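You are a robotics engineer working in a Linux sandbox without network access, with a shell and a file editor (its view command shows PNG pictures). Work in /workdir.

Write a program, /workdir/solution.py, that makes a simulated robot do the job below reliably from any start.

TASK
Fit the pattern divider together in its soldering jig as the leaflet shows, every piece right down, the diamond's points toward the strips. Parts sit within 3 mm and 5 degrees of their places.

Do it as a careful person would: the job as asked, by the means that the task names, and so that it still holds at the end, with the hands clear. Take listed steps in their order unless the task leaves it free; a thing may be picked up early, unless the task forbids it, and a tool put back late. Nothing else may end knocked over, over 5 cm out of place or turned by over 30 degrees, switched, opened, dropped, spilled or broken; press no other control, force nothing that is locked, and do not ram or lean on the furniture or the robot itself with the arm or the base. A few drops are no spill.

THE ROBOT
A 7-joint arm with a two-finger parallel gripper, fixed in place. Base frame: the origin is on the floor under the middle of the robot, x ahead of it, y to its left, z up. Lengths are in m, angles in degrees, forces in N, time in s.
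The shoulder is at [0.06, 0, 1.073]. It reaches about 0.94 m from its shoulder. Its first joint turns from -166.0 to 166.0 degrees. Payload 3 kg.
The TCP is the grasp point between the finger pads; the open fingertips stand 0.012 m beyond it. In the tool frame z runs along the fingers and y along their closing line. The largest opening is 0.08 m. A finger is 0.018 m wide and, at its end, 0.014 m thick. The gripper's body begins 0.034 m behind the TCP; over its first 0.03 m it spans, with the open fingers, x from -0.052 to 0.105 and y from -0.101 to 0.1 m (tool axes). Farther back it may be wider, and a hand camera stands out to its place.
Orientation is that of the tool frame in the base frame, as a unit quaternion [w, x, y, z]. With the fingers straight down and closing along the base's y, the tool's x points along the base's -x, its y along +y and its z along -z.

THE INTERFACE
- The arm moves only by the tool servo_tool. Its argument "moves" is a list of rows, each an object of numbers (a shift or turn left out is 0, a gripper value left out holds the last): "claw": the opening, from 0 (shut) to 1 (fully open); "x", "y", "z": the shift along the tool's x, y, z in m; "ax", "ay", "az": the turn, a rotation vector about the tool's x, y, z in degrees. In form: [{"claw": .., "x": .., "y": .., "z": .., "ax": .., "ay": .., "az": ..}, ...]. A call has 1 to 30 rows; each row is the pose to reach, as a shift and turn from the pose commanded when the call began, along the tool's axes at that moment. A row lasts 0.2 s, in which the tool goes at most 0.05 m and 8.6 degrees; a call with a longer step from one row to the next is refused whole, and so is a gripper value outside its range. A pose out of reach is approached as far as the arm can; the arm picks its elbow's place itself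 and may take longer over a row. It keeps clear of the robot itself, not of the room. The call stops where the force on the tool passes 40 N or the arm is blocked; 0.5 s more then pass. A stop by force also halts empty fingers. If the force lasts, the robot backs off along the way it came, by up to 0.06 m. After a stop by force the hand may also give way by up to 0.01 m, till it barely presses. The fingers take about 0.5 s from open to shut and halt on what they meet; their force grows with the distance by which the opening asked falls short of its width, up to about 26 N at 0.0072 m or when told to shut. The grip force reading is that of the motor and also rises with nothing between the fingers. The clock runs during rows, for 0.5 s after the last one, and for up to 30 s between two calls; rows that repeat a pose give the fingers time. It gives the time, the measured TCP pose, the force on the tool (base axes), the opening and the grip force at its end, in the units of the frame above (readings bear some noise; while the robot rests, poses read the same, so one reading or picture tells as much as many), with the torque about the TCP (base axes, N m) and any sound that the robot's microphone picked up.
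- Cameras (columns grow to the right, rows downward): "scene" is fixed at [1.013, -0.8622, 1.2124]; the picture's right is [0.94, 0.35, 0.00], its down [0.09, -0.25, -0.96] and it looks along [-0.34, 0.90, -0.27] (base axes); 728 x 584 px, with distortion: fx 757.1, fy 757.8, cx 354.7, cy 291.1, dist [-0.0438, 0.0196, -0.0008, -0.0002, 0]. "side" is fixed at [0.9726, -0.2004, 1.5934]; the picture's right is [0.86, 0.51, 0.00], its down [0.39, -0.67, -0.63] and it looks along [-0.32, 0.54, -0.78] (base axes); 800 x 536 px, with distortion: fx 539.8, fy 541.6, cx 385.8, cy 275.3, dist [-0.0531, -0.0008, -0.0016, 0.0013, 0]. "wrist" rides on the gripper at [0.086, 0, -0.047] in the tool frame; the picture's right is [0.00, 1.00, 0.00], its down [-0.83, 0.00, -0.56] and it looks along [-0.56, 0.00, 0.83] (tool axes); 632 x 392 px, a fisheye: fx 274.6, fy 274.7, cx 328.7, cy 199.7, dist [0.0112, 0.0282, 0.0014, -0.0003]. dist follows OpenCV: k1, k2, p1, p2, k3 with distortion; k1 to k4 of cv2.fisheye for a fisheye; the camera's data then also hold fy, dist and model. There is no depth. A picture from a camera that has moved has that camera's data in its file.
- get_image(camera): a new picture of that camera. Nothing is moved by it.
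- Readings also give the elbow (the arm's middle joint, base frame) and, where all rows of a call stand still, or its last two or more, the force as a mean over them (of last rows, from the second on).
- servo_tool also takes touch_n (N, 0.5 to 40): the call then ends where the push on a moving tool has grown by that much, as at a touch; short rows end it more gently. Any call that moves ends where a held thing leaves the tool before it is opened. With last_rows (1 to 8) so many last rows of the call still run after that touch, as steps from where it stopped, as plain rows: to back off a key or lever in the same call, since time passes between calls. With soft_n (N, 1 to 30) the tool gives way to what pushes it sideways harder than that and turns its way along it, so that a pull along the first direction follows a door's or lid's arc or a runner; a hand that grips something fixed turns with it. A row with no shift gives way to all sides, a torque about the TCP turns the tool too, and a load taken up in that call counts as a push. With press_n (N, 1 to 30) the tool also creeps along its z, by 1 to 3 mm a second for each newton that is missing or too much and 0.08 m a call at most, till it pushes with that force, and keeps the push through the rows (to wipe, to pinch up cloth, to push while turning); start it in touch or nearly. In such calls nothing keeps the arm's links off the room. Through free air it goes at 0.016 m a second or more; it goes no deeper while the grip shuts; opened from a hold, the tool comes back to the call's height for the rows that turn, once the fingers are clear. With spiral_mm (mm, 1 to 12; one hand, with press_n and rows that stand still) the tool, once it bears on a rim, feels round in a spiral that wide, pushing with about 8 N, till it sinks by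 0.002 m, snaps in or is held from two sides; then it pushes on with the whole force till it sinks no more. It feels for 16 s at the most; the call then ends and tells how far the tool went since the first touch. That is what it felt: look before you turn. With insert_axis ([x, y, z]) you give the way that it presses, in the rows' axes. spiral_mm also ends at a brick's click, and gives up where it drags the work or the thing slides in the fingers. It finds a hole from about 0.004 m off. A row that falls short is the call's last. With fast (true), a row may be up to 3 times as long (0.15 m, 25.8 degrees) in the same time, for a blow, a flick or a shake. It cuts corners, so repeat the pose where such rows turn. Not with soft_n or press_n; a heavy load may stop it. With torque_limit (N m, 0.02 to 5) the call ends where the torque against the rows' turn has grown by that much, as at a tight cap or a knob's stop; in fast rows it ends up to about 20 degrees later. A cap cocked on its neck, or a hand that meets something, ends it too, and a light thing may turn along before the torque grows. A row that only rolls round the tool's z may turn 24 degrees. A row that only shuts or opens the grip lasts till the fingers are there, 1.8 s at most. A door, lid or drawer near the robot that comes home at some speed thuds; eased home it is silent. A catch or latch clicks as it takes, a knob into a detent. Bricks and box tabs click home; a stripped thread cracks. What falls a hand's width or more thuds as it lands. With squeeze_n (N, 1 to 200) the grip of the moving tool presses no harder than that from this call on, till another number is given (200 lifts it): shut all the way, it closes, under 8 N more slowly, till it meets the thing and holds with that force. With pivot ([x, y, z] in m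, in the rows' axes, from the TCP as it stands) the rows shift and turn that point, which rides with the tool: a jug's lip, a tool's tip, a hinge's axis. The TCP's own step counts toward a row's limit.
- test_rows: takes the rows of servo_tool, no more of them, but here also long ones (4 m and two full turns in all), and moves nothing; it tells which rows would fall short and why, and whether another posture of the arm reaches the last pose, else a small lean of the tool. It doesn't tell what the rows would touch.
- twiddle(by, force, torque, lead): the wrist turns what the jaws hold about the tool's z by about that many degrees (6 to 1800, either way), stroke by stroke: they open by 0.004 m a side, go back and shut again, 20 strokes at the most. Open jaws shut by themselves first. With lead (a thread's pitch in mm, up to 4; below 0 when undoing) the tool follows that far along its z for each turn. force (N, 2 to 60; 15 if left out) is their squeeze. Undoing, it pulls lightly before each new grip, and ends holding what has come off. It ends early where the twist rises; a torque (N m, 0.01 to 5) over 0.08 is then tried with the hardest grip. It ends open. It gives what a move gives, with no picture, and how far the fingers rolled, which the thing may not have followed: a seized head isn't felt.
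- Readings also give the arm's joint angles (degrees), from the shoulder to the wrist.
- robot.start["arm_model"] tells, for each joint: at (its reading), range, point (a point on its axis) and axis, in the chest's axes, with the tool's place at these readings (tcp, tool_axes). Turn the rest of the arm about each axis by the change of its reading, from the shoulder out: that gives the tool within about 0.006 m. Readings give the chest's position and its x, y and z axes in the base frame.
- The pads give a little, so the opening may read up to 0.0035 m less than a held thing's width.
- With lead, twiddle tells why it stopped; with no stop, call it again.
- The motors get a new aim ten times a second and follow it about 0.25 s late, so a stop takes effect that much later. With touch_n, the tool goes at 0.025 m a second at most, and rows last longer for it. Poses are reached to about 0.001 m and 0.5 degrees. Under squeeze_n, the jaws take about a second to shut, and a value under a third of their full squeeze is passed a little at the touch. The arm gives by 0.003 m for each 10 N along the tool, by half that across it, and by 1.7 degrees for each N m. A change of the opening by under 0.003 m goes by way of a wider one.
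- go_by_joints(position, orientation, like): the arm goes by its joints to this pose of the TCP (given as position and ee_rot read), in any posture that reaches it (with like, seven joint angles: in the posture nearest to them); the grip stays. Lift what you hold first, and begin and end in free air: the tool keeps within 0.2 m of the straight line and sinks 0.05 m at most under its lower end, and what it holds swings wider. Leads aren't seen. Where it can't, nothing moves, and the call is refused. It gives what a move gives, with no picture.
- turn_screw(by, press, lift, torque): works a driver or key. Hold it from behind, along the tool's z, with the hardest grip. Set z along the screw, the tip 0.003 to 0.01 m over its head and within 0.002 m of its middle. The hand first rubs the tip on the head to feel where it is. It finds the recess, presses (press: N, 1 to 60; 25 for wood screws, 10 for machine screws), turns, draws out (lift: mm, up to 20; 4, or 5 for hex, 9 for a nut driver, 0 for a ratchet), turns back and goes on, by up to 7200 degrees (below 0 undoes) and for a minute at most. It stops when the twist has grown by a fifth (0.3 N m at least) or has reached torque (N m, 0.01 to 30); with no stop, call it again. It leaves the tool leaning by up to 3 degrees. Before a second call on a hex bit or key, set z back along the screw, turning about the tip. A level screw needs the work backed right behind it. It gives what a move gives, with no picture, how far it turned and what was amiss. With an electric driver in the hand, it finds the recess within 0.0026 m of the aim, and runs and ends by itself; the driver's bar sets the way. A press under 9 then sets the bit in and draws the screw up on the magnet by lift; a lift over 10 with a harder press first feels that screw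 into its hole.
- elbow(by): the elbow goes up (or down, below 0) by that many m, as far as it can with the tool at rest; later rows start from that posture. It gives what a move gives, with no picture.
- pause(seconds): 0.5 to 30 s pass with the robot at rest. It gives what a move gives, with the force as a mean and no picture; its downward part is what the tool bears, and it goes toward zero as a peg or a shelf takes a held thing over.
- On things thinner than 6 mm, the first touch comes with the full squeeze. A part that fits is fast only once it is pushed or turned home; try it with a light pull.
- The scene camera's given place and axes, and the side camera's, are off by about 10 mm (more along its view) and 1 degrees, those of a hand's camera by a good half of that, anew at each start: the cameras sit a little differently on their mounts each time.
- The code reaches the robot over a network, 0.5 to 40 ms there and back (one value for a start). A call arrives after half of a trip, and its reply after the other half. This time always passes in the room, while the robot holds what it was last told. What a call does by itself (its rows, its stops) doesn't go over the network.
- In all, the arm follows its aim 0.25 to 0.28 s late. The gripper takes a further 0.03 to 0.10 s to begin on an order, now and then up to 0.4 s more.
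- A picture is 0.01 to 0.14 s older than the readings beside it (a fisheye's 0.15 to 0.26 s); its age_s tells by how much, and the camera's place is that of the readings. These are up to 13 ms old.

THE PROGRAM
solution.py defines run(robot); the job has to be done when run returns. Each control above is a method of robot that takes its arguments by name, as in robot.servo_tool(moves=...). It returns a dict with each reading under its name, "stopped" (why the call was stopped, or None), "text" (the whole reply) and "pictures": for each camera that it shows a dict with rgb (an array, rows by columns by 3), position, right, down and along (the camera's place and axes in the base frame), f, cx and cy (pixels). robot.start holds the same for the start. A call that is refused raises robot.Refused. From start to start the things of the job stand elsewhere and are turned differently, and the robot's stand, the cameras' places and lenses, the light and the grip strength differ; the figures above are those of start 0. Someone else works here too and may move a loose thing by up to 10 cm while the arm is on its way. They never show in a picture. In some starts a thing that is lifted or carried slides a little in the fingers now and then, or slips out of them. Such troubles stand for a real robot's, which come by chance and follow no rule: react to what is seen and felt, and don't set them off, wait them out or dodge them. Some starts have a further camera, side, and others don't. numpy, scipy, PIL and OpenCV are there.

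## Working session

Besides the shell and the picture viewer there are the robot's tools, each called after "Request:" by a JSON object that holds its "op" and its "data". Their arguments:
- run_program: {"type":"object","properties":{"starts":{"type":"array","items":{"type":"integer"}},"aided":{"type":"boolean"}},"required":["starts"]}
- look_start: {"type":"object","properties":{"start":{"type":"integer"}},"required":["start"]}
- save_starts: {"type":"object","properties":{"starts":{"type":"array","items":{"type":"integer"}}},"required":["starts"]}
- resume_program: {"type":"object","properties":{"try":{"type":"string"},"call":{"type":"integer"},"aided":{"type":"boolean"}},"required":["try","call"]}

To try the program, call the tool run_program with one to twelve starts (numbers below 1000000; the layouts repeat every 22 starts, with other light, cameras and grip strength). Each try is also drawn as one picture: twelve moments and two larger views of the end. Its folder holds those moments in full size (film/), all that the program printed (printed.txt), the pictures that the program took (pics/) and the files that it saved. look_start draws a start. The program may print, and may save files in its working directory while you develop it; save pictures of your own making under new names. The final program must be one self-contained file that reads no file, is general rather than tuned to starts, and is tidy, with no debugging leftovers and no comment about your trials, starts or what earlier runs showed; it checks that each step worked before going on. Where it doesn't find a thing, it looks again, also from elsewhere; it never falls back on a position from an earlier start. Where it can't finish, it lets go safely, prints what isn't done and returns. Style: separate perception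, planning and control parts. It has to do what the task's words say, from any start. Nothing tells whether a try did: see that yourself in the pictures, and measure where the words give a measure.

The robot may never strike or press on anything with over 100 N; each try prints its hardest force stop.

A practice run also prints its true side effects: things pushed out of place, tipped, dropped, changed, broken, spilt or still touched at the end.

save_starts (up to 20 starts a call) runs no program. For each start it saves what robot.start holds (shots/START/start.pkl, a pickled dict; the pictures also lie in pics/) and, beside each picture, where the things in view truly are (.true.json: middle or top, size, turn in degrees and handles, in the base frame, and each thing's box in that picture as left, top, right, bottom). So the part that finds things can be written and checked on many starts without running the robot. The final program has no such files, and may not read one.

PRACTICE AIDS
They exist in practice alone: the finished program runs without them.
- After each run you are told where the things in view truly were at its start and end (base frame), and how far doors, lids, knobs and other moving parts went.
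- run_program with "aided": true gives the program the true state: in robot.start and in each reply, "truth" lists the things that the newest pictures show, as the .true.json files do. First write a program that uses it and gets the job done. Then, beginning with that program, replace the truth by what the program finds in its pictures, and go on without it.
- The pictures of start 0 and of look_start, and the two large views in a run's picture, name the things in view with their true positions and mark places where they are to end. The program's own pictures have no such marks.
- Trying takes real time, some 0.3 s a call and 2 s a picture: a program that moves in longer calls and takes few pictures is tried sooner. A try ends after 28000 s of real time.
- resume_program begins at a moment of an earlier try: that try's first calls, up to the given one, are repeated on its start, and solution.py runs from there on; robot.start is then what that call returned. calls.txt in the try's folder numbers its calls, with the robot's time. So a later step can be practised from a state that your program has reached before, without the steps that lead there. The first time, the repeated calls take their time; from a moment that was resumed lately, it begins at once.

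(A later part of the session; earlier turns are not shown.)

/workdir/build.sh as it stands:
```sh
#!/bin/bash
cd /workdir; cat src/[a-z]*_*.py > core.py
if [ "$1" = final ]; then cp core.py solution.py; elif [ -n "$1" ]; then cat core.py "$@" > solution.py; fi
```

```bash
cd /workdir
wc -l src/*; cut -c1-170 runs/012_start3/log.txt
```

```text
  157 src/a_geom.py
  190 src/b_models.py
  190 src/c_percep.py
   89 src/d1_fit.py
  244 src/d2_find.py
  182 src/d3_world.py
  331 src/e_plan.py
  289 src/f_control.py
  177 src/g_job.py
 1849 total
36 update [750.2 193.1 764.5] missing ['long strip', 'ring'] 13.7s
36 update [419.7 620.1 764.5] missing [] 6.8s
36 survey q 0.67 jig [609.8 424.6 749.2] 135.0 bias [-1.3 -0.2  0. ] mount [-0.1 -0.1  0.2 -0.1 -0.1  0.1] clutter 48 817.6 30s
36 next_plan seat long strip [454.7 623.3 762.2] tilt 0 cost 0.8 hold [0. 0. 6.] lean 0 roll 0 j7 -77 1.1s
39 confirm True long strip [454.5 623.3 762.2] 1.14 1.10 0.75 889 
43 take w 1.6
47 in_hand [0.  0.2 0.1 0.1 0.4 0. ]
50 feel insert 4 T [ 0.1  0.1 12.2] [-0.2 -0.3 -1.5] [0. 3. 4.]
53 next_plan seat long strip [484.4 652.9 762.2] tilt 0 cost 0.8 hold [0. 0. 6.] lean 0 roll 0 j7 -78 0.9s
57 confirm True long strip [484.2 652.9 762.2] 1.11 1.09 0.68 904 
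61 take w 1.6
65 in_hand [-0.2  0.1  0.2  0.   0.6 -0.1]
69 feel insert 4 T [-0.4  0.   3.4] [-0.1 -0.8 -0.1] [2. 1. 1.]
71 next_plan seat long strip [424.9 593.6 762.2] tilt 1 cost 0.9 hold [0. 0. 6.] lean 0 roll 0 j7 -77 0.7s
74 confirm True long strip [424.7 593.5 762.3] 1.09 1.04 0.78 890 
78 take w 1.8
82 in_hand [ 0.5  0.1 -0.1  0.1  0.5 -0. ]
86 feel insert 4 T [ 0.1 -0.9  2.9] [ 0.4  0.5 -0.1] [ 7.  6. -2.]
88 next_plan seat long strip [514.2 682.6 762.2] tilt 0 cost 7.9 hold [ 0.   0.  14.1] lean 8 roll 8 j7 -80 0.6s
92 confirm True long strip [513.9 682.7 762.2] 0.86 0.66 0.63 843 
96 take w 1.5
100 in_hand [-0.2  0.2 -0.3  0.  -0.   0. ]
104 feel insert 4 T [-0.2 -0.3  2.8] [-0.5  0.3 -0.2] [-2.  0.  0.]
116 update [609.8 424.6 749.2] missing [] 0.2s
116 next_plan seat cross strip [754.6 350.4 762.2] tilt 0 cost 1.3 hold [ 0.  0. 13.] lean 0 roll 0 j7 -18 2.3s
120 confirm True cross strip [754.6 350.6 762.3] 1.30 1.21 0.99 603 
124 take w 1.3
128 in_hand [-0.4  0.4 -1.3  0.1  0.5  0. ]
132 feel insert 4 T [0.5 0.7 2.6] [-0.4  0.   0.9] [ 3. -5. -2.]
134 next_plan seat cross strip [784.5 320.2 762.2] tilt 2 cost 2.4 hold [ 0.   0.  14.1] lean 8 roll 0 j7 -21 1.6s
137 confirm True cross strip [784.4 320.4 762.2] 1.24 0.98 0.99 591 
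141 take w 1.2
145 in_hand [ 0.3 -0.1 -0.5  0.1 -0.  -0. ]
148 feel insert 4 T [ 0.6 -0.4  3.6] [-0.5  0.4  0.3] [-6. 10. -2.]
150 next_plan seat cross strip [813.9 290.8 762.2] tilt 0 cost 4.7 hold [ 0.   0.  14.1] lean 8 roll 4 j7 -24 1.5s
153 confirm True cross strip [814.4 290.4 762.2] 1.22 1.13 0.98 721 
157 take w 1.4
161 in_hand [-0.3  0.1 -0.5 -0.4 -0.1 -0.2]
165 feel insert 4 T [ 0.7 -0.1  3.2] [0.7 0.  0.5] [ 5. -2. -5.]
167 next_plan seat cross strip [843.2 261.1 762.2] tilt 1 cost 8.3 hold [-10.    0.   14.1] lean 8 roll 8 j7 -26 0.9s
171 confirm True cross strip [843.5 261.4 762.2] 1.00 0.61 0.98 677 
175 take w 1.3
179 in_hand [ 0.5  0.1 -1.1  0.2 -0.1 -0. ]
183 feel insert 4 T [-0.1 -0.4  2.6] [-0.6  0.  -0.3] [-6.  6.  5.]
194 confirm True long strip [557.5 371.6 784. ] 1.12 0.86 0.42 1845 [0.8 2.2 0.7 0. ]
194 update [609.8 424.6 749.2] missing [] 0.6s
196 feel press_home 12 T [-0.4 -0.5  6. ] [0.1 1.1 1. ] [ 3.  4. -1.]
199 feel press_home 12 T [-1.4  1.3  6. ] [ 0.9 -0.2  1.1] [ 0. -1. -2.]
210 confirm True long strip [627.6 441.8 783.9] 1.05 0.76 0.62 1698 [0.5 2.  0.2 0. ]
210 confirm True long strip [593.  407.4 783.4] 0.97 0.94 0.50 1773 [0.9 2.4 3.5 0.1]
210 update [609.8 424.6 749.2] missing [] 0.4s
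218 feel press_home 12 T [2.  1.2 5.9] [-0.1  0.3  1.3] [ 0.  7. -1.]
232 update [609.8 424.6 749.2] missing [] 0.5s
232 next_plan seat ring [404.4 449.8 762. ] tilt 0 cost 0.2 hold [ 0.  0. 15.] lean 0 roll 0 j7 -23 0.3s
235 confirm True ring [404.5 450.1 762.5] 1.27 1.24 0.71 565 
239 take w 44.9
243 in_hand [-0.   0.2  0.1 -0.  -0.1 -0. ]
247 feel insert 4 - [-0.8  0.3  0.2] [ 0.2 -0.3 -0.2] [-2.  1. -1.]
249 next_plan seat ring [379.9 535.6 762.5] tilt 0 cost 0.2 hold [ 0.  0. 15.] lean 0 roll 0 j7 -30 0.3s
252 confirm True ring [379.8 535.6 762.4] 1.21 1.21 0.74 558 
256 take w 44.3
260 in_hand [-0.3  0.1 -0.1 -0.1  0.1 -0. ]
264 feel insert 4 - [ 0.1 -0.6  0.2] [ 0.6  0.4 -0.4] [ 2. -2. -2.]
266 next_plan seat ring [628.  174.1 761.9] tilt 0 cost 0.1 hold [ 0.  0. 15.] lean 0 roll 0 j7 -37 0.1s
269 confirm True ring [628.  174.5 762.7] 1.26 1.24 0.74 567 
269 next_plan seat ring [628.  174.5 762.7] tilt 0 cost 0.0 hold [ 0.  0. 15.] lean 0 roll 0 j7 -32 0.1s
272 confirm True ring [628.1 174.5 762.5] 1.23 1.21 0.75 569 
276 take w 44.7
279 MISHAP in seat the ring is not in the fingers [617.4 281.6 846.5]
288 adopt ring [623.9 205.9 762. ] tilt 1 0.83 0.81 0.39
288 update [617.4 281.6 846.5] missing [] 1.0s
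288 next_plan seat ring [623.9 205.9 762. ] tilt 1 cost 0.6 hold [ 0.  0. 15.] lean 0 roll 0 j7 -25 0.1s
291 confirm True ring [623.9 206.  762.6] 1.24 1.23 0.69 559 
295 take w 44.3
299 in_hand [ 0.6  0.2 -0.1 -0.   0.2  0. ]
303 feel insert 4 - [-0.2  0.7 -0. ] [-0.3 -0.3  0. ] [ 1. -2. -1.]
305 next_plan seat ring [321.5 605.6 762.4] tilt 1 cost 0.3 hold [ 0.  0. 15.] lean 0 roll 0 j7 -39 0.0s
308 confirm True ring [321.3 605.8 762.5] 1.13 1.11 0.81 572 
312 take w 44.2
316 in_hand [-0.1  0.2  0.  -0.1  0.2  0. ]
320 feel insert 4 - [ 0.3 -0.9 -0.6] [ 0.9 -1.1 -0.3] [0. 2. 0.]
331 confirm True long strip [662.8 477.1 783.9] 0.97 0.86 0.46 1332 [0.6 2.3 0.5 0.1]
331 update [609.8 424.6 749.2] missing [] 1.0s
336 feel press_home 12 T [ 0.8 -0.2  6.1] [0.1 0.1 2. ] [ 0.  0. -2.]
347 update [609.8 424.6 749.2] missing [] 0.9s
347 next_plan seat diamond [715.  122.7 761.8] tilt 1 cost 3.9 hold [ 0.   0.  17.6] lean 24 roll 0 j7 22 0.6s
350 confirm True diamond [715.2 122.6 762.1] 0.96 0.71 0.43 576 
354 take w 31.5
357 MISHAP in seat the diamond is not in the fingers [703.  156.3 802.1]
366 adopt diamond [676.2 417.3 796.1] tilt 42 0.98 1.00 0.61
366 update [703.  156.3 802.1] missing [] 1.3s
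366 next_plan None diamond
375 confirm False diamond [676.2 417.3 796.1] 0.44 0.47 0.18 846 
375 adopt diamond [691.  144.6 794.2] tilt 63 0.80 0.81 0.78
375 update [609.8 424.6 749.2] missing [] 5.8s
375 next_plan park diamond [691.  144.6 794.2] tilt 63 cost 26.0 hold [0. 0. 0.] lean 30 roll 0 j7 -12 4.1s
379 confirm False diamond [691.  144.6 794.2] 0.21 0.22 0.00 612 
379 MISHAP in approach the diamond is no longer where it was [691.  144.6 794.2]
388 adopt diamond [719.8 117.9 762.5] tilt 1 1.01 1.07 0.52
388 update [691.  144.6 794.2] missing [] 1.5s
388 next_plan seat diamond [719.8 117.9 762.5] tilt 1 cost 3.8 hold [ 0.   0.  17.6] lean 24 roll 0 j7 20 0.7s
391 confirm True diamond [719.9 117.7 762.5] 1.03 1.17 0.47 578 
395 take w 31.5
399 in_hand [ 0.7  0.2 -1.  -0.2  0.5 -0.1]
403 feel insert 4 - [ 0.4 -0.3 -1.2] [-1.1 -0.9 -1.4] [ 3. -1.  0.]
414 update [609.8 424.6 749.2] missing [] 1.0s
414 next_plan seat handle [833.8 174.9 780.2] tilt 1 cost 0.3 hold [ 0.  0. 24.] lean 0 roll 0 j7 -45 0.1s
417 confirm True handle [833.7 175.2 780.3] 1.06 0.88 0.57 893 
421 take w 17.8
425 in_hand [-0.7  0.1  0.2 -0.2  0.9  0.2]
428 feel insert 4 T [0.4 0.6 3. ] [-0.1 -1.   0.9] [ 1. -5.  3.]
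439 update [609.8 424.6 749.2] missing [] 1.2s
```

View /workdir/runs/012_start3/film.png

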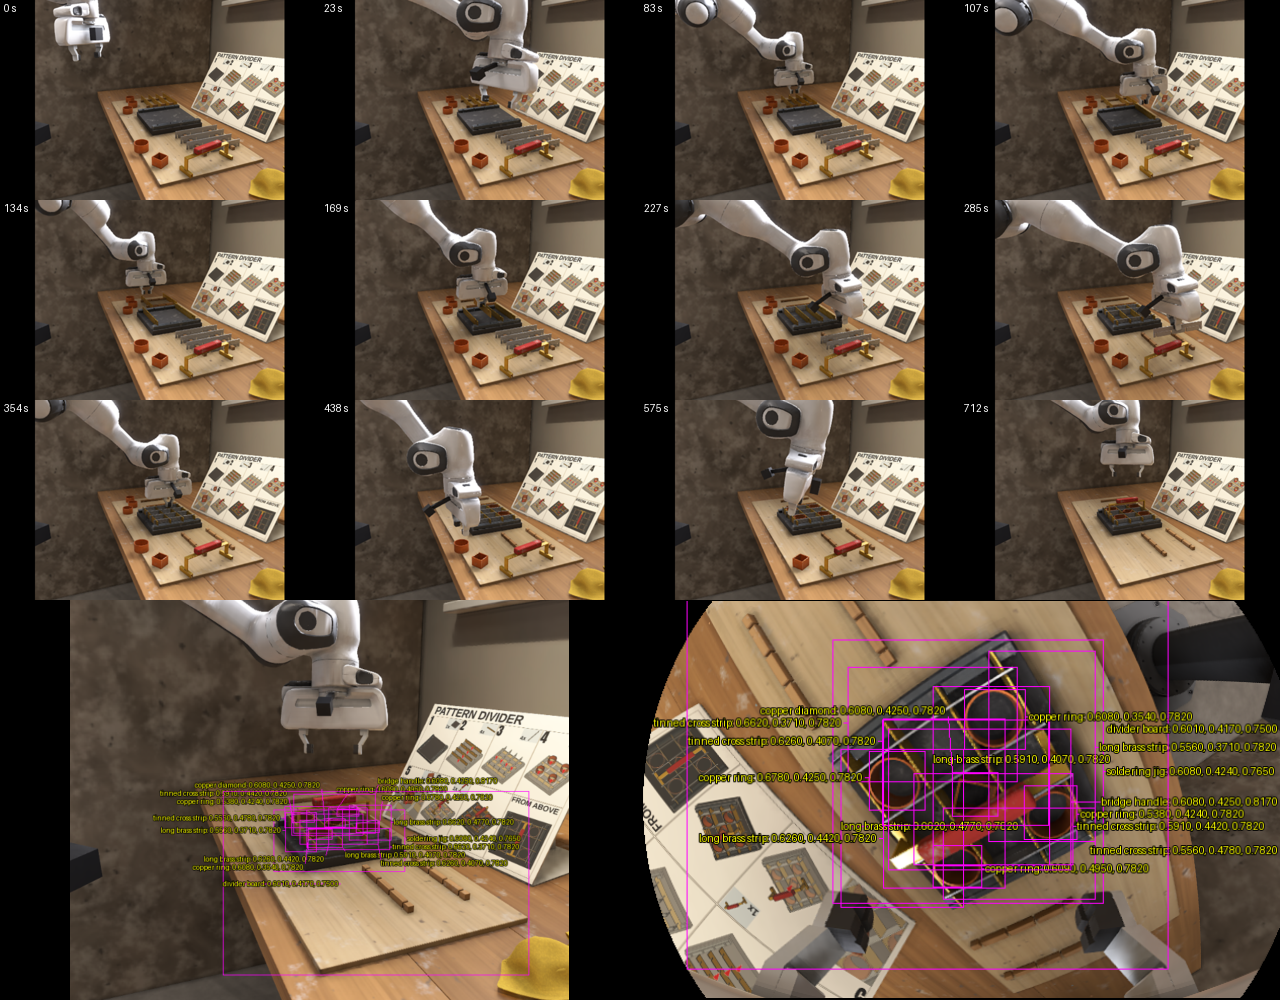

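```bash
cd /workdir && wc -l src/* && cat build.sh && cat xd.py
```

```text
  157 src/a_geom.py
  190 src/b_models.py
  190 src/c_percep.py
   89 src/d1_fit.py
  244 src/d2_find.py
  182 src/d3_world.py
  331 src/e_plan.py
  289 src/f_control.py
  177 src/g_job.py
 1849 total
#!/bin/bash
cd /workdir; cat src/[a-z]*_*.py > core.py
if [ "$1" = final ]; then cp core.py solution.py; elif [ -n "$1" ]; then cat core.py "$@" > solution.py; fi

# ---- development harness ----
import pickle,time,traceback
np.set_printoptions(suppress=True,linewidth=200,precision=1)
class Spy:
    def __init__(s,r): s.r=r; s.start=r.start; s.Refused=r.Refused; s.log=[]; s.label=''; s.f=open('log.txt','w'); s.snaps=[]
    def __getattr__(s,n):
        def call(**k):
            o=getattr(s.r,n)(**k); s.log.append((s.label,n,k,o)); return o
        return call
    def say(s,*a): print(len(s.log),*a,file=s.f,flush=True)
def instrument(spy):
    def wrapm(cls,name,after=None,label=False):
        f=getattr(cls,name)
        def g(self,*a,**k):
            old=spy.label
            if label: spy.label=name
            t=time.process_time()
            try: r=f(self,*a,**k)
            except Mishap as e:
                if not getattr(e,'told',0): spy.say('MISHAP in',name,e,e.place*1000); e.told=1
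                raise
            finally: spy.label=old
            if after:
                o=after(self,r,time.process_time()-t,*a,**k)
                if o is not None: spy.say(name,*o)
            return r
        setattr(cls,name,g)
    mm=lambda p:np.round(np.asarray(p)*1000,1)
    def pl(self,r,t,shape):
        if r is None: return ('None',shape.name)
        g=r.grasp; return (r.purpose,r.part.shape.name,mm(r.part.place),'tilt %.0f'%tilt(r.part.pose),'cost %.1f'%r.cost,'hold',mm(g.hold[:3,3]),'lean %.0f roll %.0f'%(tilt(g.hold@DOWN),g.roll),'j7 %.0f'%self.reach.roll(r.pick),'%.1fs'%t)
    wrapm(Planner,'next_plan',pl)
    cv=World.convincing
    def conv(self,fit,bar=.72):
        self.lastfit=fit; return cv(self,fit,bar)
    World.convincing=conv
    def cf(self,r,t,part,views,bar=.72):
        f=self.lastfit; seat=self.seat_under(part)
        if r and len(views)>1 and f.score>.8*self.quality and (seat is None or self.is_down(part)): return None
        return (r,part.shape.name,mm(part.place),'%.2f %.2f %.2f %.0f'%(f.score/self.quality,f.detail/self.quality,f.colour,f.seen),'' if seat is None else np.array(misfit(part.shape,part.pose,seat))*(1000,1000,1,1))
    wrapm(World,'confirm',cf)
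    ad=World.adopt
    def adopt(self,fits,views):
        n=len(self.parts); ad(self,fits,views)
        if self.first_views is not views and len(self.clutter) and getattr(self,'begun',0):
            for p in self.parts[n:]:
                f=[f for f in fits if f.pose is p.pose][0]; spy.say('adopt',p.shape.name,mm(p.place),'tilt %.0f'%tilt(p.pose),'%.2f %.2f %.2f'%(f.score/self.quality,f.detail/self.quality,f.colour))
    World.adopt=adopt
    def upd(self,r,t,views,middle,half=.2):
        spy.snaps.append((len(spy.log),self.jig,{k.name:v for k,v in self.racks.items()},[(p.shape.name,p.pose) for p in self.parts],self.clutter,self.quality,views[0].mount.error,views[0].mount.grey))
        return (mm(middle),'missing',[s.name for s in self.missing()],'%.1fs'%t)
    wrapm(World,'update',upd)
    wrapm(World,'in_hand',lambda s,r,t,sh,held,v:(None,) if r is None else (difference(held,r)*np.repeat((1000,57.3),3),))
    wrapm(World,'move_jig',lambda s,r,t,p:(mm(p[:3,3]),heading(p[:3,0])))
    def fe(self,r,t,goal,force,stride=0):
        if spy.label in('insert','press_home','erect','feel_underside','set_down') and (r or force<5) and stride!=5*MM or (r and spy.label): return (spy.label,force,'T' if r else '-',mm(self.place-goal[:3,3]),np.array(self.reply['ft_force']),np.array(self.reply['moment'])*100)
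    wrapm(Arm,'feel',fe)
    for n in 'approach take aim insert feel_underside seat set_down park erect press_home look_from let_go'.split():
        wrapm(Hands,n,(lambda s,r,t,p:('w',mm(s.arm.opening))) if n=='take' else None,True)
    def sv(self,r,t):
        w=self.world; w.begun=1; spy.bias=self.arm.bias
        return ('q %.2f'%w.quality,'jig',mm(w.jig[:3,3]),'%.1f'%heading(w.jig[:3,0]),'bias',mm(self.arm.bias),'mount',difference(np.eye(4),self.arm.mount.error)*np.repeat((1000,57.3),3),'clutter',len(w.clutter),mm(w.clutter[:,2].max(initial=0)),'%.0fs'%t)
    wrapm(Job,'survey',sv)
_run=run
def run(robot):
    spy=Spy(robot); instrument(spy)
    try: _run(spy)
    except Exception: spy.say(traceback.format_exc()); raise
    finally: pickle.dump((spy.log,spy.snaps,getattr(spy,'bias',None)),open('log.pkl','wb'))
```

```bash
cd /workdir && cat src/a_geom.py src/b_models.py
```

```text
"""Fit the pattern divider together in its soldering jig.

The program has five parts: geometry, part models, perception, planning and control; the job
itself follows at the end. Poses are 4 x 4 matrices in the base frame, lengths are in metres.
"""
import itertools
from dataclasses import dataclass, field

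import cv2
import numpy as np
from scipy import ndimage, optimize, signal
from scipy.spatial import cKDTree
from scipy.spatial.transform import Rotation

# =============================================================================================
# Geometry
# =============================================================================================

MM = 0.001
UP = np.array([0.0, 0.0, 1.0])


def frame(rotation=None, position=None):
    pose = np.eye(4)
    if rotation is not None:
        pose[:3, :3] = rotation
    if position is not None:
        pose[:3, 3] = position
    return pose


def shift(x=0.0, y=0.0, z=0.0):
    return frame(position=(x, y, z))


def turn(axis, degrees):
    return frame(Rotation.from_euler(axis, degrees, degrees=True).as_matrix())


def raised(pose, height):
    return shift(z=height) @ pose


def invert(pose):
    return frame(pose[:3, :3].T, -pose[:3, :3].T @ pose[:3, 3])


def apply(pose, points):
    return np.asarray(points) @ pose[:3, :3].T + pose[:3, 3]


def nudge(pose, step):
    """The pose after a shift (step[:3]) and a turn about its own origin (step[3:]), base axes."""
    return frame(Rotation.from_rotvec(step[3:]).as_matrix() @ pose[:3, :3], pose[:3, 3] + step[:3])


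def difference(start, end):
    """The step that nudges start to end."""
    spin = Rotation.from_matrix(end[:3, :3] @ start[:3, :3].T).as_rotvec()
    return np.r_[end[:3, 3] - start[:3, 3], spin]


def separation(first, second):
    """Distance (m) and angle (degrees) between two poses."""
    step = difference(first, second)
    return np.linalg.norm(step[:3]), np.degrees(np.linalg.norm(step[3:]))


def unit(vectors):
    return vectors / np.maximum(np.linalg.norm(vectors, axis=-1, keepdims=True), 1e-12)


def heading(vector):
    return np.degrees(np.arctan2(vector[1], vector[0]))


def tilt(pose):
    """Degrees between the pose's z axis and the vertical."""
    return np.degrees(np.arccos(np.clip(pose[2, 2], -1, 1)))


def wrap(degrees, period=360.0):
    return (degrees + period / 2) % period - period / 2


class Boxes:
    """A set of oriented boxes, for lines of sight and for clearances."""

    def __init__(self, poses=(), halves=()):
        self.poses = np.reshape(poses, (-1, 4, 4))
        self.halves = np.reshape(halves, (-1, 3))

    @classmethod
    def spanning(cls, *spans):
        """Boxes given as (x0, x1, y0, y1, z0, z1) in millimetres."""
        spans = np.reshape(spans, (-1, 3, 2)) * MM
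        return cls([frame(position=middle) for middle in spans.mean(2)], np.ptp(spans, axis=2) / 2)

    @classmethod
    def union(cls, sets):
        sets = [cls(), *sets]
        return cls(np.concatenate([s.poses for s in sets]), np.concatenate([s.halves for s in sets]))

    def placed(self, pose):
        return Boxes(pose @ self.poses, self.halves)

    def near(self, points, reach):
        """Those boxes that may come within reach of the points' bounding box."""
        extent = np.einsum("bij,bj->bi", np.abs(self.poses[:, :3, :3]), self.halves) + reach
        middles = self.poses[:, :3, 3]
        keep = np.all((middles + extent > points.min(0)) & (middles - extent < points.max(0)), 1)
        return Boxes(self.poses[keep], self.halves[keep])

    def local(self, points):
        return (points[None] - self.poses[:, None, :3, 3]) @ self.poses[:, :3, :3]

    def crossings(self, starts, rays, margin):
        """Where lines, given in each box's axes, enter and leave the boxes grown by a margin."""
        rays, half = np.where(np.abs(rays) < 1e-9, 1e-9, rays), self.halves[:, None] + margin
        first, second = (-half - starts) / rays, (half - starts) / rays
        return np.minimum(first, second).max(2), np.maximum(first, second).min(2)

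    def hide(self, points, eye):
        """Which points cannot be seen from the eye."""
        if not len(points):
            return np.zeros(0, bool)
        boxes = self.near(np.vstack([points, eye]), 0.0)
        starts = boxes.local(points + unit(eye - points) * 0.5 * MM)
        enter, leave = boxes.crossings(starts, boxes.local(eye[None]) - starts, -0.25 * MM)
        return np.any((enter < leave) & (leave > 0) & (enter < 1), axis=0)

    def headroom(self, points, margin):
        """How far the boxes must rise to pass over all the points with a margin."""
        enter, leave = self.crossings(self.local(points), -self.poses[:, None, 2, :3], margin)
        return leave[enter < leave].max(initial=-np.inf)

    def bottom(self):
        return np.min(self.poses[:, 2, 3] - np.sum(np.abs(self.poses[:, 2, :3]) * self.halves, axis=1))

    def distance(self, points, limit):
        """The least distance of the points from the boxes (negative inside), at most limit."""
        boxes = self.near(points, limit)
        if not len(boxes.poses):
            return limit
        excess = np.abs(boxes.local(points)) - boxes.halves[:, None]
        signed = np.linalg.norm(np.maximum(excess, 0), axis=2) + np.minimum(excess.max(2), 0)
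        return min(limit, signed.min())

    def skin(self, spacing):
        """Points spread over the boxes' surfaces."""
        points = []
        for pose, half in zip(self.poses, self.halves):
            ticks = [np.linspace(-1, 1, int(np.ceil(2 * h / spacing)) + 1) for h in half]
            grid = np.stack(np.meshgrid(*ticks), -1).reshape(-1, 3)
            points.append(apply(pose, grid[np.abs(grid).max(1) > 0.999] * half))
        return np.concatenate(points)


# =============================================================================================
# Models of the parts and of the hand (sizes in millimetres, origins in the parts' middles)
# =============================================================================================

GRID = (-75, -25, 25, 75)       # where the strips run in the jig
RACK_SLOTS = (-63, -21, 21, 63)
PART_HEIGHT = 26 * MM           # of strips, rings and diamond
JIG_FLOOR = 20 * MM             # above the jig's underside, which is its origin
COMB_HEIGHT = 12 * MM
RAIL_HEIGHT = 10.5 * MM
RAIL_END = 78 * MM              # from the middle of a rack


class Shape:
    """A part as edge samples (for fitting) and boxes (for sight lines and clearances)."""

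    def __init__(self, name, colour, boxes):
        self.name, self.colour, self.boxes = name, colour, boxes
        self.edges = np.zeros((0, 4, 3))    # point, tangent, and the normals of the two faces
        self.skin = boxes.skin(6 * MM)
        self.patches = {colour: self.skin[::len(self.skin) // 150 + 1]}     # surface points by colour

    def add_prism(self, axes, outline, low, high, spacing=3.0):
        """Edges of an anticlockwise outline in two axes, drawn out along the third."""
        basis = np.eye(3)[["xyz".index(axis) for axis in axes]]
        corners = np.array(outline, float) @ basis[:2]
        sides = np.roll(corners, -1, 0) - corners
        normals = unit(sides @ basis[:2].T[:, ::-1] * (1, -1)) @ basis[:2]
        samples = []

        def add(start, span, first, second):
            count = int(np.linalg.norm(span) / spacing + 0.6)
            for k in range(count):
                samples.append([(start + span * (k + 0.5) / count) * MM, unit(span), first, second])

        for i, corner in enumerate(corners):
            add(corner + basis[2] * low, sides[i], normals[i], -basis[2])
            add(corner + basis[2] * high, sides[i], normals[i], basis[2])
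            add(corner + basis[2] * low, basis[2] * (high - low), normals[i], normals[i - 1])
        self.edges = np.concatenate([self.edges, samples])
        return self


def rectangle(a0, a1, b0, b1):
    return [(a0, b0), (a1, b0), (a1, b1), (a0, b1)]


def rounded(a0, a1, b0, b1, radius):
    outline = []
    for k, (a, b) in enumerate(rectangle(a0 + radius, a1 - radius, b0 + radius, b1 - radius)):
        for angle in np.radians(180 + 90 * k + np.array([0, 22.5, 45, 67.5, 90])):
            outline.append((a + radius * np.cos(angle), b + radius * np.sin(angle)))
    return outline


def slotted(half_length, low, high, depth, width, chamfer):
    """Outline of a plate with four chamfered slots in its upper edge."""
    outline = [(-half_length, low), (half_length, low), (half_length, high)]
    for middle in GRID[::-1]:
        side = [(width / 2 + chamfer, high), (width / 2, high - 1.3 * chamfer), (width / 2, high - depth)]
        outline += [(middle + a, b) for a, b in side] + [(middle - a, b) for a, b in side[::-1]]
    return outline + [(-half_length, high)]


def teeth(half_length, width):
    """The stretches between the four slots."""
    ends = [-half_length] + [m + s * width / 2 for m in GRID for s in (-1, 1)] + [half_length]
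    return list(zip(ends[::2], ends[1::2]))


def strip_shape(name, colour, half_length, slots_up):
    sign = 1 if slots_up else -1
    spans = [(-half_length, half_length, -1, 1, -13 * sign, -0.5 * sign)]
    spans += [(a, b, -1, 1, -13, 13) for a, b in teeth(half_length, 3.4)]
    outline = [(a, sign * b) for a, b in slotted(half_length, -13, 13, 13.5, 3.4, 1.6)][::sign]
    return Shape(name, colour, Boxes.spanning(*spans)).add_prism("xzy", outline, -1, 1, 2.5)


def tube_shape(name, sides, width, wall):
    """A short upright tube whose section is a regular polygon, width across its flats."""
    count = min(sides, 16)
    apothem = width / 2 * np.cos(np.pi / count) / np.cos(np.pi / sides)
    half = ((wall / 2, apothem * np.tan(np.pi / count), 13),) * count
    poses = [turn("z", 360 * k / count) @ shift(x=(apothem - wall / 2) * MM) for k in range(count)]
    shape = Shape(name, "copper", Boxes(poses, np.array(half) * MM))
    angles = 2 * np.pi * (np.arange(sides) + 0.5) / sides
    circle = np.c_[np.cos(angles), np.sin(angles)] / np.cos(np.pi / sides)
    shape.add_prism("xyz", circle * width / 2, -13, 13, 2.5)
    return shape.add_prism("xyz", circle[::-1] * (width / 2 - wall), -13, 13, 2.5)


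def jig_shape():
    spans = [(-108, 108, -100, 100, 0, 19), (-106, 106, -98, 98, 0, 20)]
    spans += [(s * 85, s * 95.5, a, b, 20, 32) for s in (-1, 1) for a, b in teeth(95, 3.4)]
    spans += [(s * 96, s * 104, -95, 95, 20, 32) for s in (-1, 1)]
    shape = Shape("jig", "tin", Boxes.spanning(*spans))
    shape.add_prism("xyz", rectangle(-107.7, 107.7, -99.7, 99.7), 0.5, 19.3, 4.0)
    for low, high in ((85, 95.5), (-95.5, -85)):
        shape.add_prism("yzx", slotted(95, 20, 32, 11.9, 3.4, 1.8), low, high)
    for low, high in ((96.8, 103.7), (-103.7, -96.8)):
        shape.add_prism("xyz", rectangle(low, high, -95, 95), 20, 32, 4.0)
    return shape


def handle_shape():
    """The bridge runs along x; its two channel feet run along y."""
    spans = [(-43, 43, -9, 9, 19, 27), (-43, 43, -5, 5, 15, 31), (-43, 43, -7.5, 7.5, 16.5, 29.5),
             (-76, 76, -6, 6, 13, 15)]
    for s in (-1, 1):
        spans += [(s * 74, s * 76, -6, 6, -21, 15), (s * 71, s * 79, -23, 23, -22, -21),
                  (s * 71, s * 73, -23, 23, -31, -21), (s * 77, s * 79, -23, 23, -31, -21)]
    shape = Shape("handle", "red", Boxes.spanning(*spans))
    along = np.abs(shape.skin[:, 0])
    shape.patches = {"red": shape.skin[along < 42 * MM][::7], "brass": shape.skin[along > 48 * MM][::7]}
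    shape.add_prism("yzx", rounded(-9, 9, 15, 31, 4), -43.5, 43.5)
    arch = [(74, -21), (76, -21), (76, 15), (-76, 15), (-76, -21), (-74, -21), (-74, 13), (74, 13)]
    shape.add_prism("xzy", arch, -6, 6)
    channel = [(2, -31), (4, -31), (4, -21), (-4, -21), (-4, -31), (-2, -31), (-2, -22), (2, -22)]
    for middle in (-75, 75):
        shape.add_prism("xzy", [(middle + a, b) for a, b in channel], -23, 23, 2.5)
    return shape


def rack_shape():
    """Two rails on the board, with the strips' slots across them. The origin is on the board."""
    ends = [-78] + [middle + side for middle in RACK_SLOTS for side in (-2, 2)] + [78]
    spans = [(x - 5, x + 5, a, b, 0, 10.5) for x in (-50, 50) for a, b in zip(ends[::2], ends[1::2])]
    shape = Shape("rack", "copper", Boxes.spanning(*spans))
    for span in spans:
        shape.add_prism("xyz", rectangle(*span[:4]), *span[4:])
    return shape


JIG = jig_shape()
RACK = rack_shape()
LONG_STRIP = strip_shape("long strip", "brass", 95, slots_up=True)
CROSS_STRIP = strip_shape("cross strip", "tin", 83, slots_up=False)
RING = tube_shape("ring", 48, 46, 2)
DIAMOND = tube_shape("diamond", 4, 32, 2)
HANDLE = handle_shape()
STRIPS, TUBES = (LONG_STRIP, CROSS_STRIP), (RING, DIAMOND)

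LEVEL_IN_JIG = JIG_FLOOR + PART_HEIGHT / 2
SEATS = {   # the parts' poses in the jig, in the order of the leaflet
    LONG_STRIP: [shift(0, y * MM, LEVEL_IN_JIG) for y in GRID],
    CROSS_STRIP: [shift(x * MM, 0, LEVEL_IN_JIG) @ turn("z", 90) for x in GRID],
    RING: [shift(x * MM, y * MM, LEVEL_IN_JIG) for x in (-50, 50) for y in (-50, 50)],
    DIAMOND: [shift(z=LEVEL_IN_JIG) @ turn("z", 45)],
    HANDLE: [shift(z=LEVEL_IN_JIG + 35 * MM) @ turn("z", 90)],
}
RIM = {     # how far over its seat a part is stopped if it misses its slots or its cell
    LONG_STRIP: COMB_HEIGHT, CROSS_STRIP: PART_HEIGHT, RING: PART_HEIGHT, DIAMOND: PART_HEIGHT, HANDLE: 9 * MM,
}


def variants(shape, pose):
    """The poses in which the shape looks just as it does in this one."""
    step = {RING: 15, DIAMOND: 90}.get(shape, 180)
    flips = (0, 180) if shape in TUBES else (0,)
    return [pose @ turn("x", flip) @ turn("z", angle) for flip in flips for angle in range(0, 360, step)]


def rack_slots(rack):
    return [rack @ shift(0, y * MM, PART_HEIGHT / 2) for y in RACK_SLOTS]


DOWN = turn("y", 180)           # the tool with its fingers straight down
FULL_OPENING = 80 * MM
FINGERTIP = 12 * MM             # beyond the TCP
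CAMERA_PLACE = np.array([0.086, 0.0, -0.047])
CAMERA_AXIS = unit(np.array([-0.56, 0.0, 0.83]))
PALM = Boxes.spanning((-26, 26, -102, 102, -64, -34), (-34, 34, -104, 104, -110, -64),
                      (-54, -26, -20, 20, -85, -38), (72, 112, -18, 18, -78, -34),
                      (-50, 50, -50, 50, -220, -110))


def finger_boxes(opening, margin=0.0):
    gap, m = opening / MM / 2, margin / MM
    spans = []
    for s in (-1, 1):
        spans += [(-9 - m, 9 + m, s * (gap - m), s * (gap + 14 + m), -10, 12 + m),
                  (-10 - m, 10 + m, s * (gap + 5 - m), s * (gap + 21 + m), -19, -9),
                  (-11 - m, 11 + m, s * (gap + 5 - m), s * (gap + 27 + m), -36, -18)]
    return Boxes.spanning(*spans)



def hand_boxes(opening):
    return Boxes.union([PALM, finger_boxes(opening)])
```

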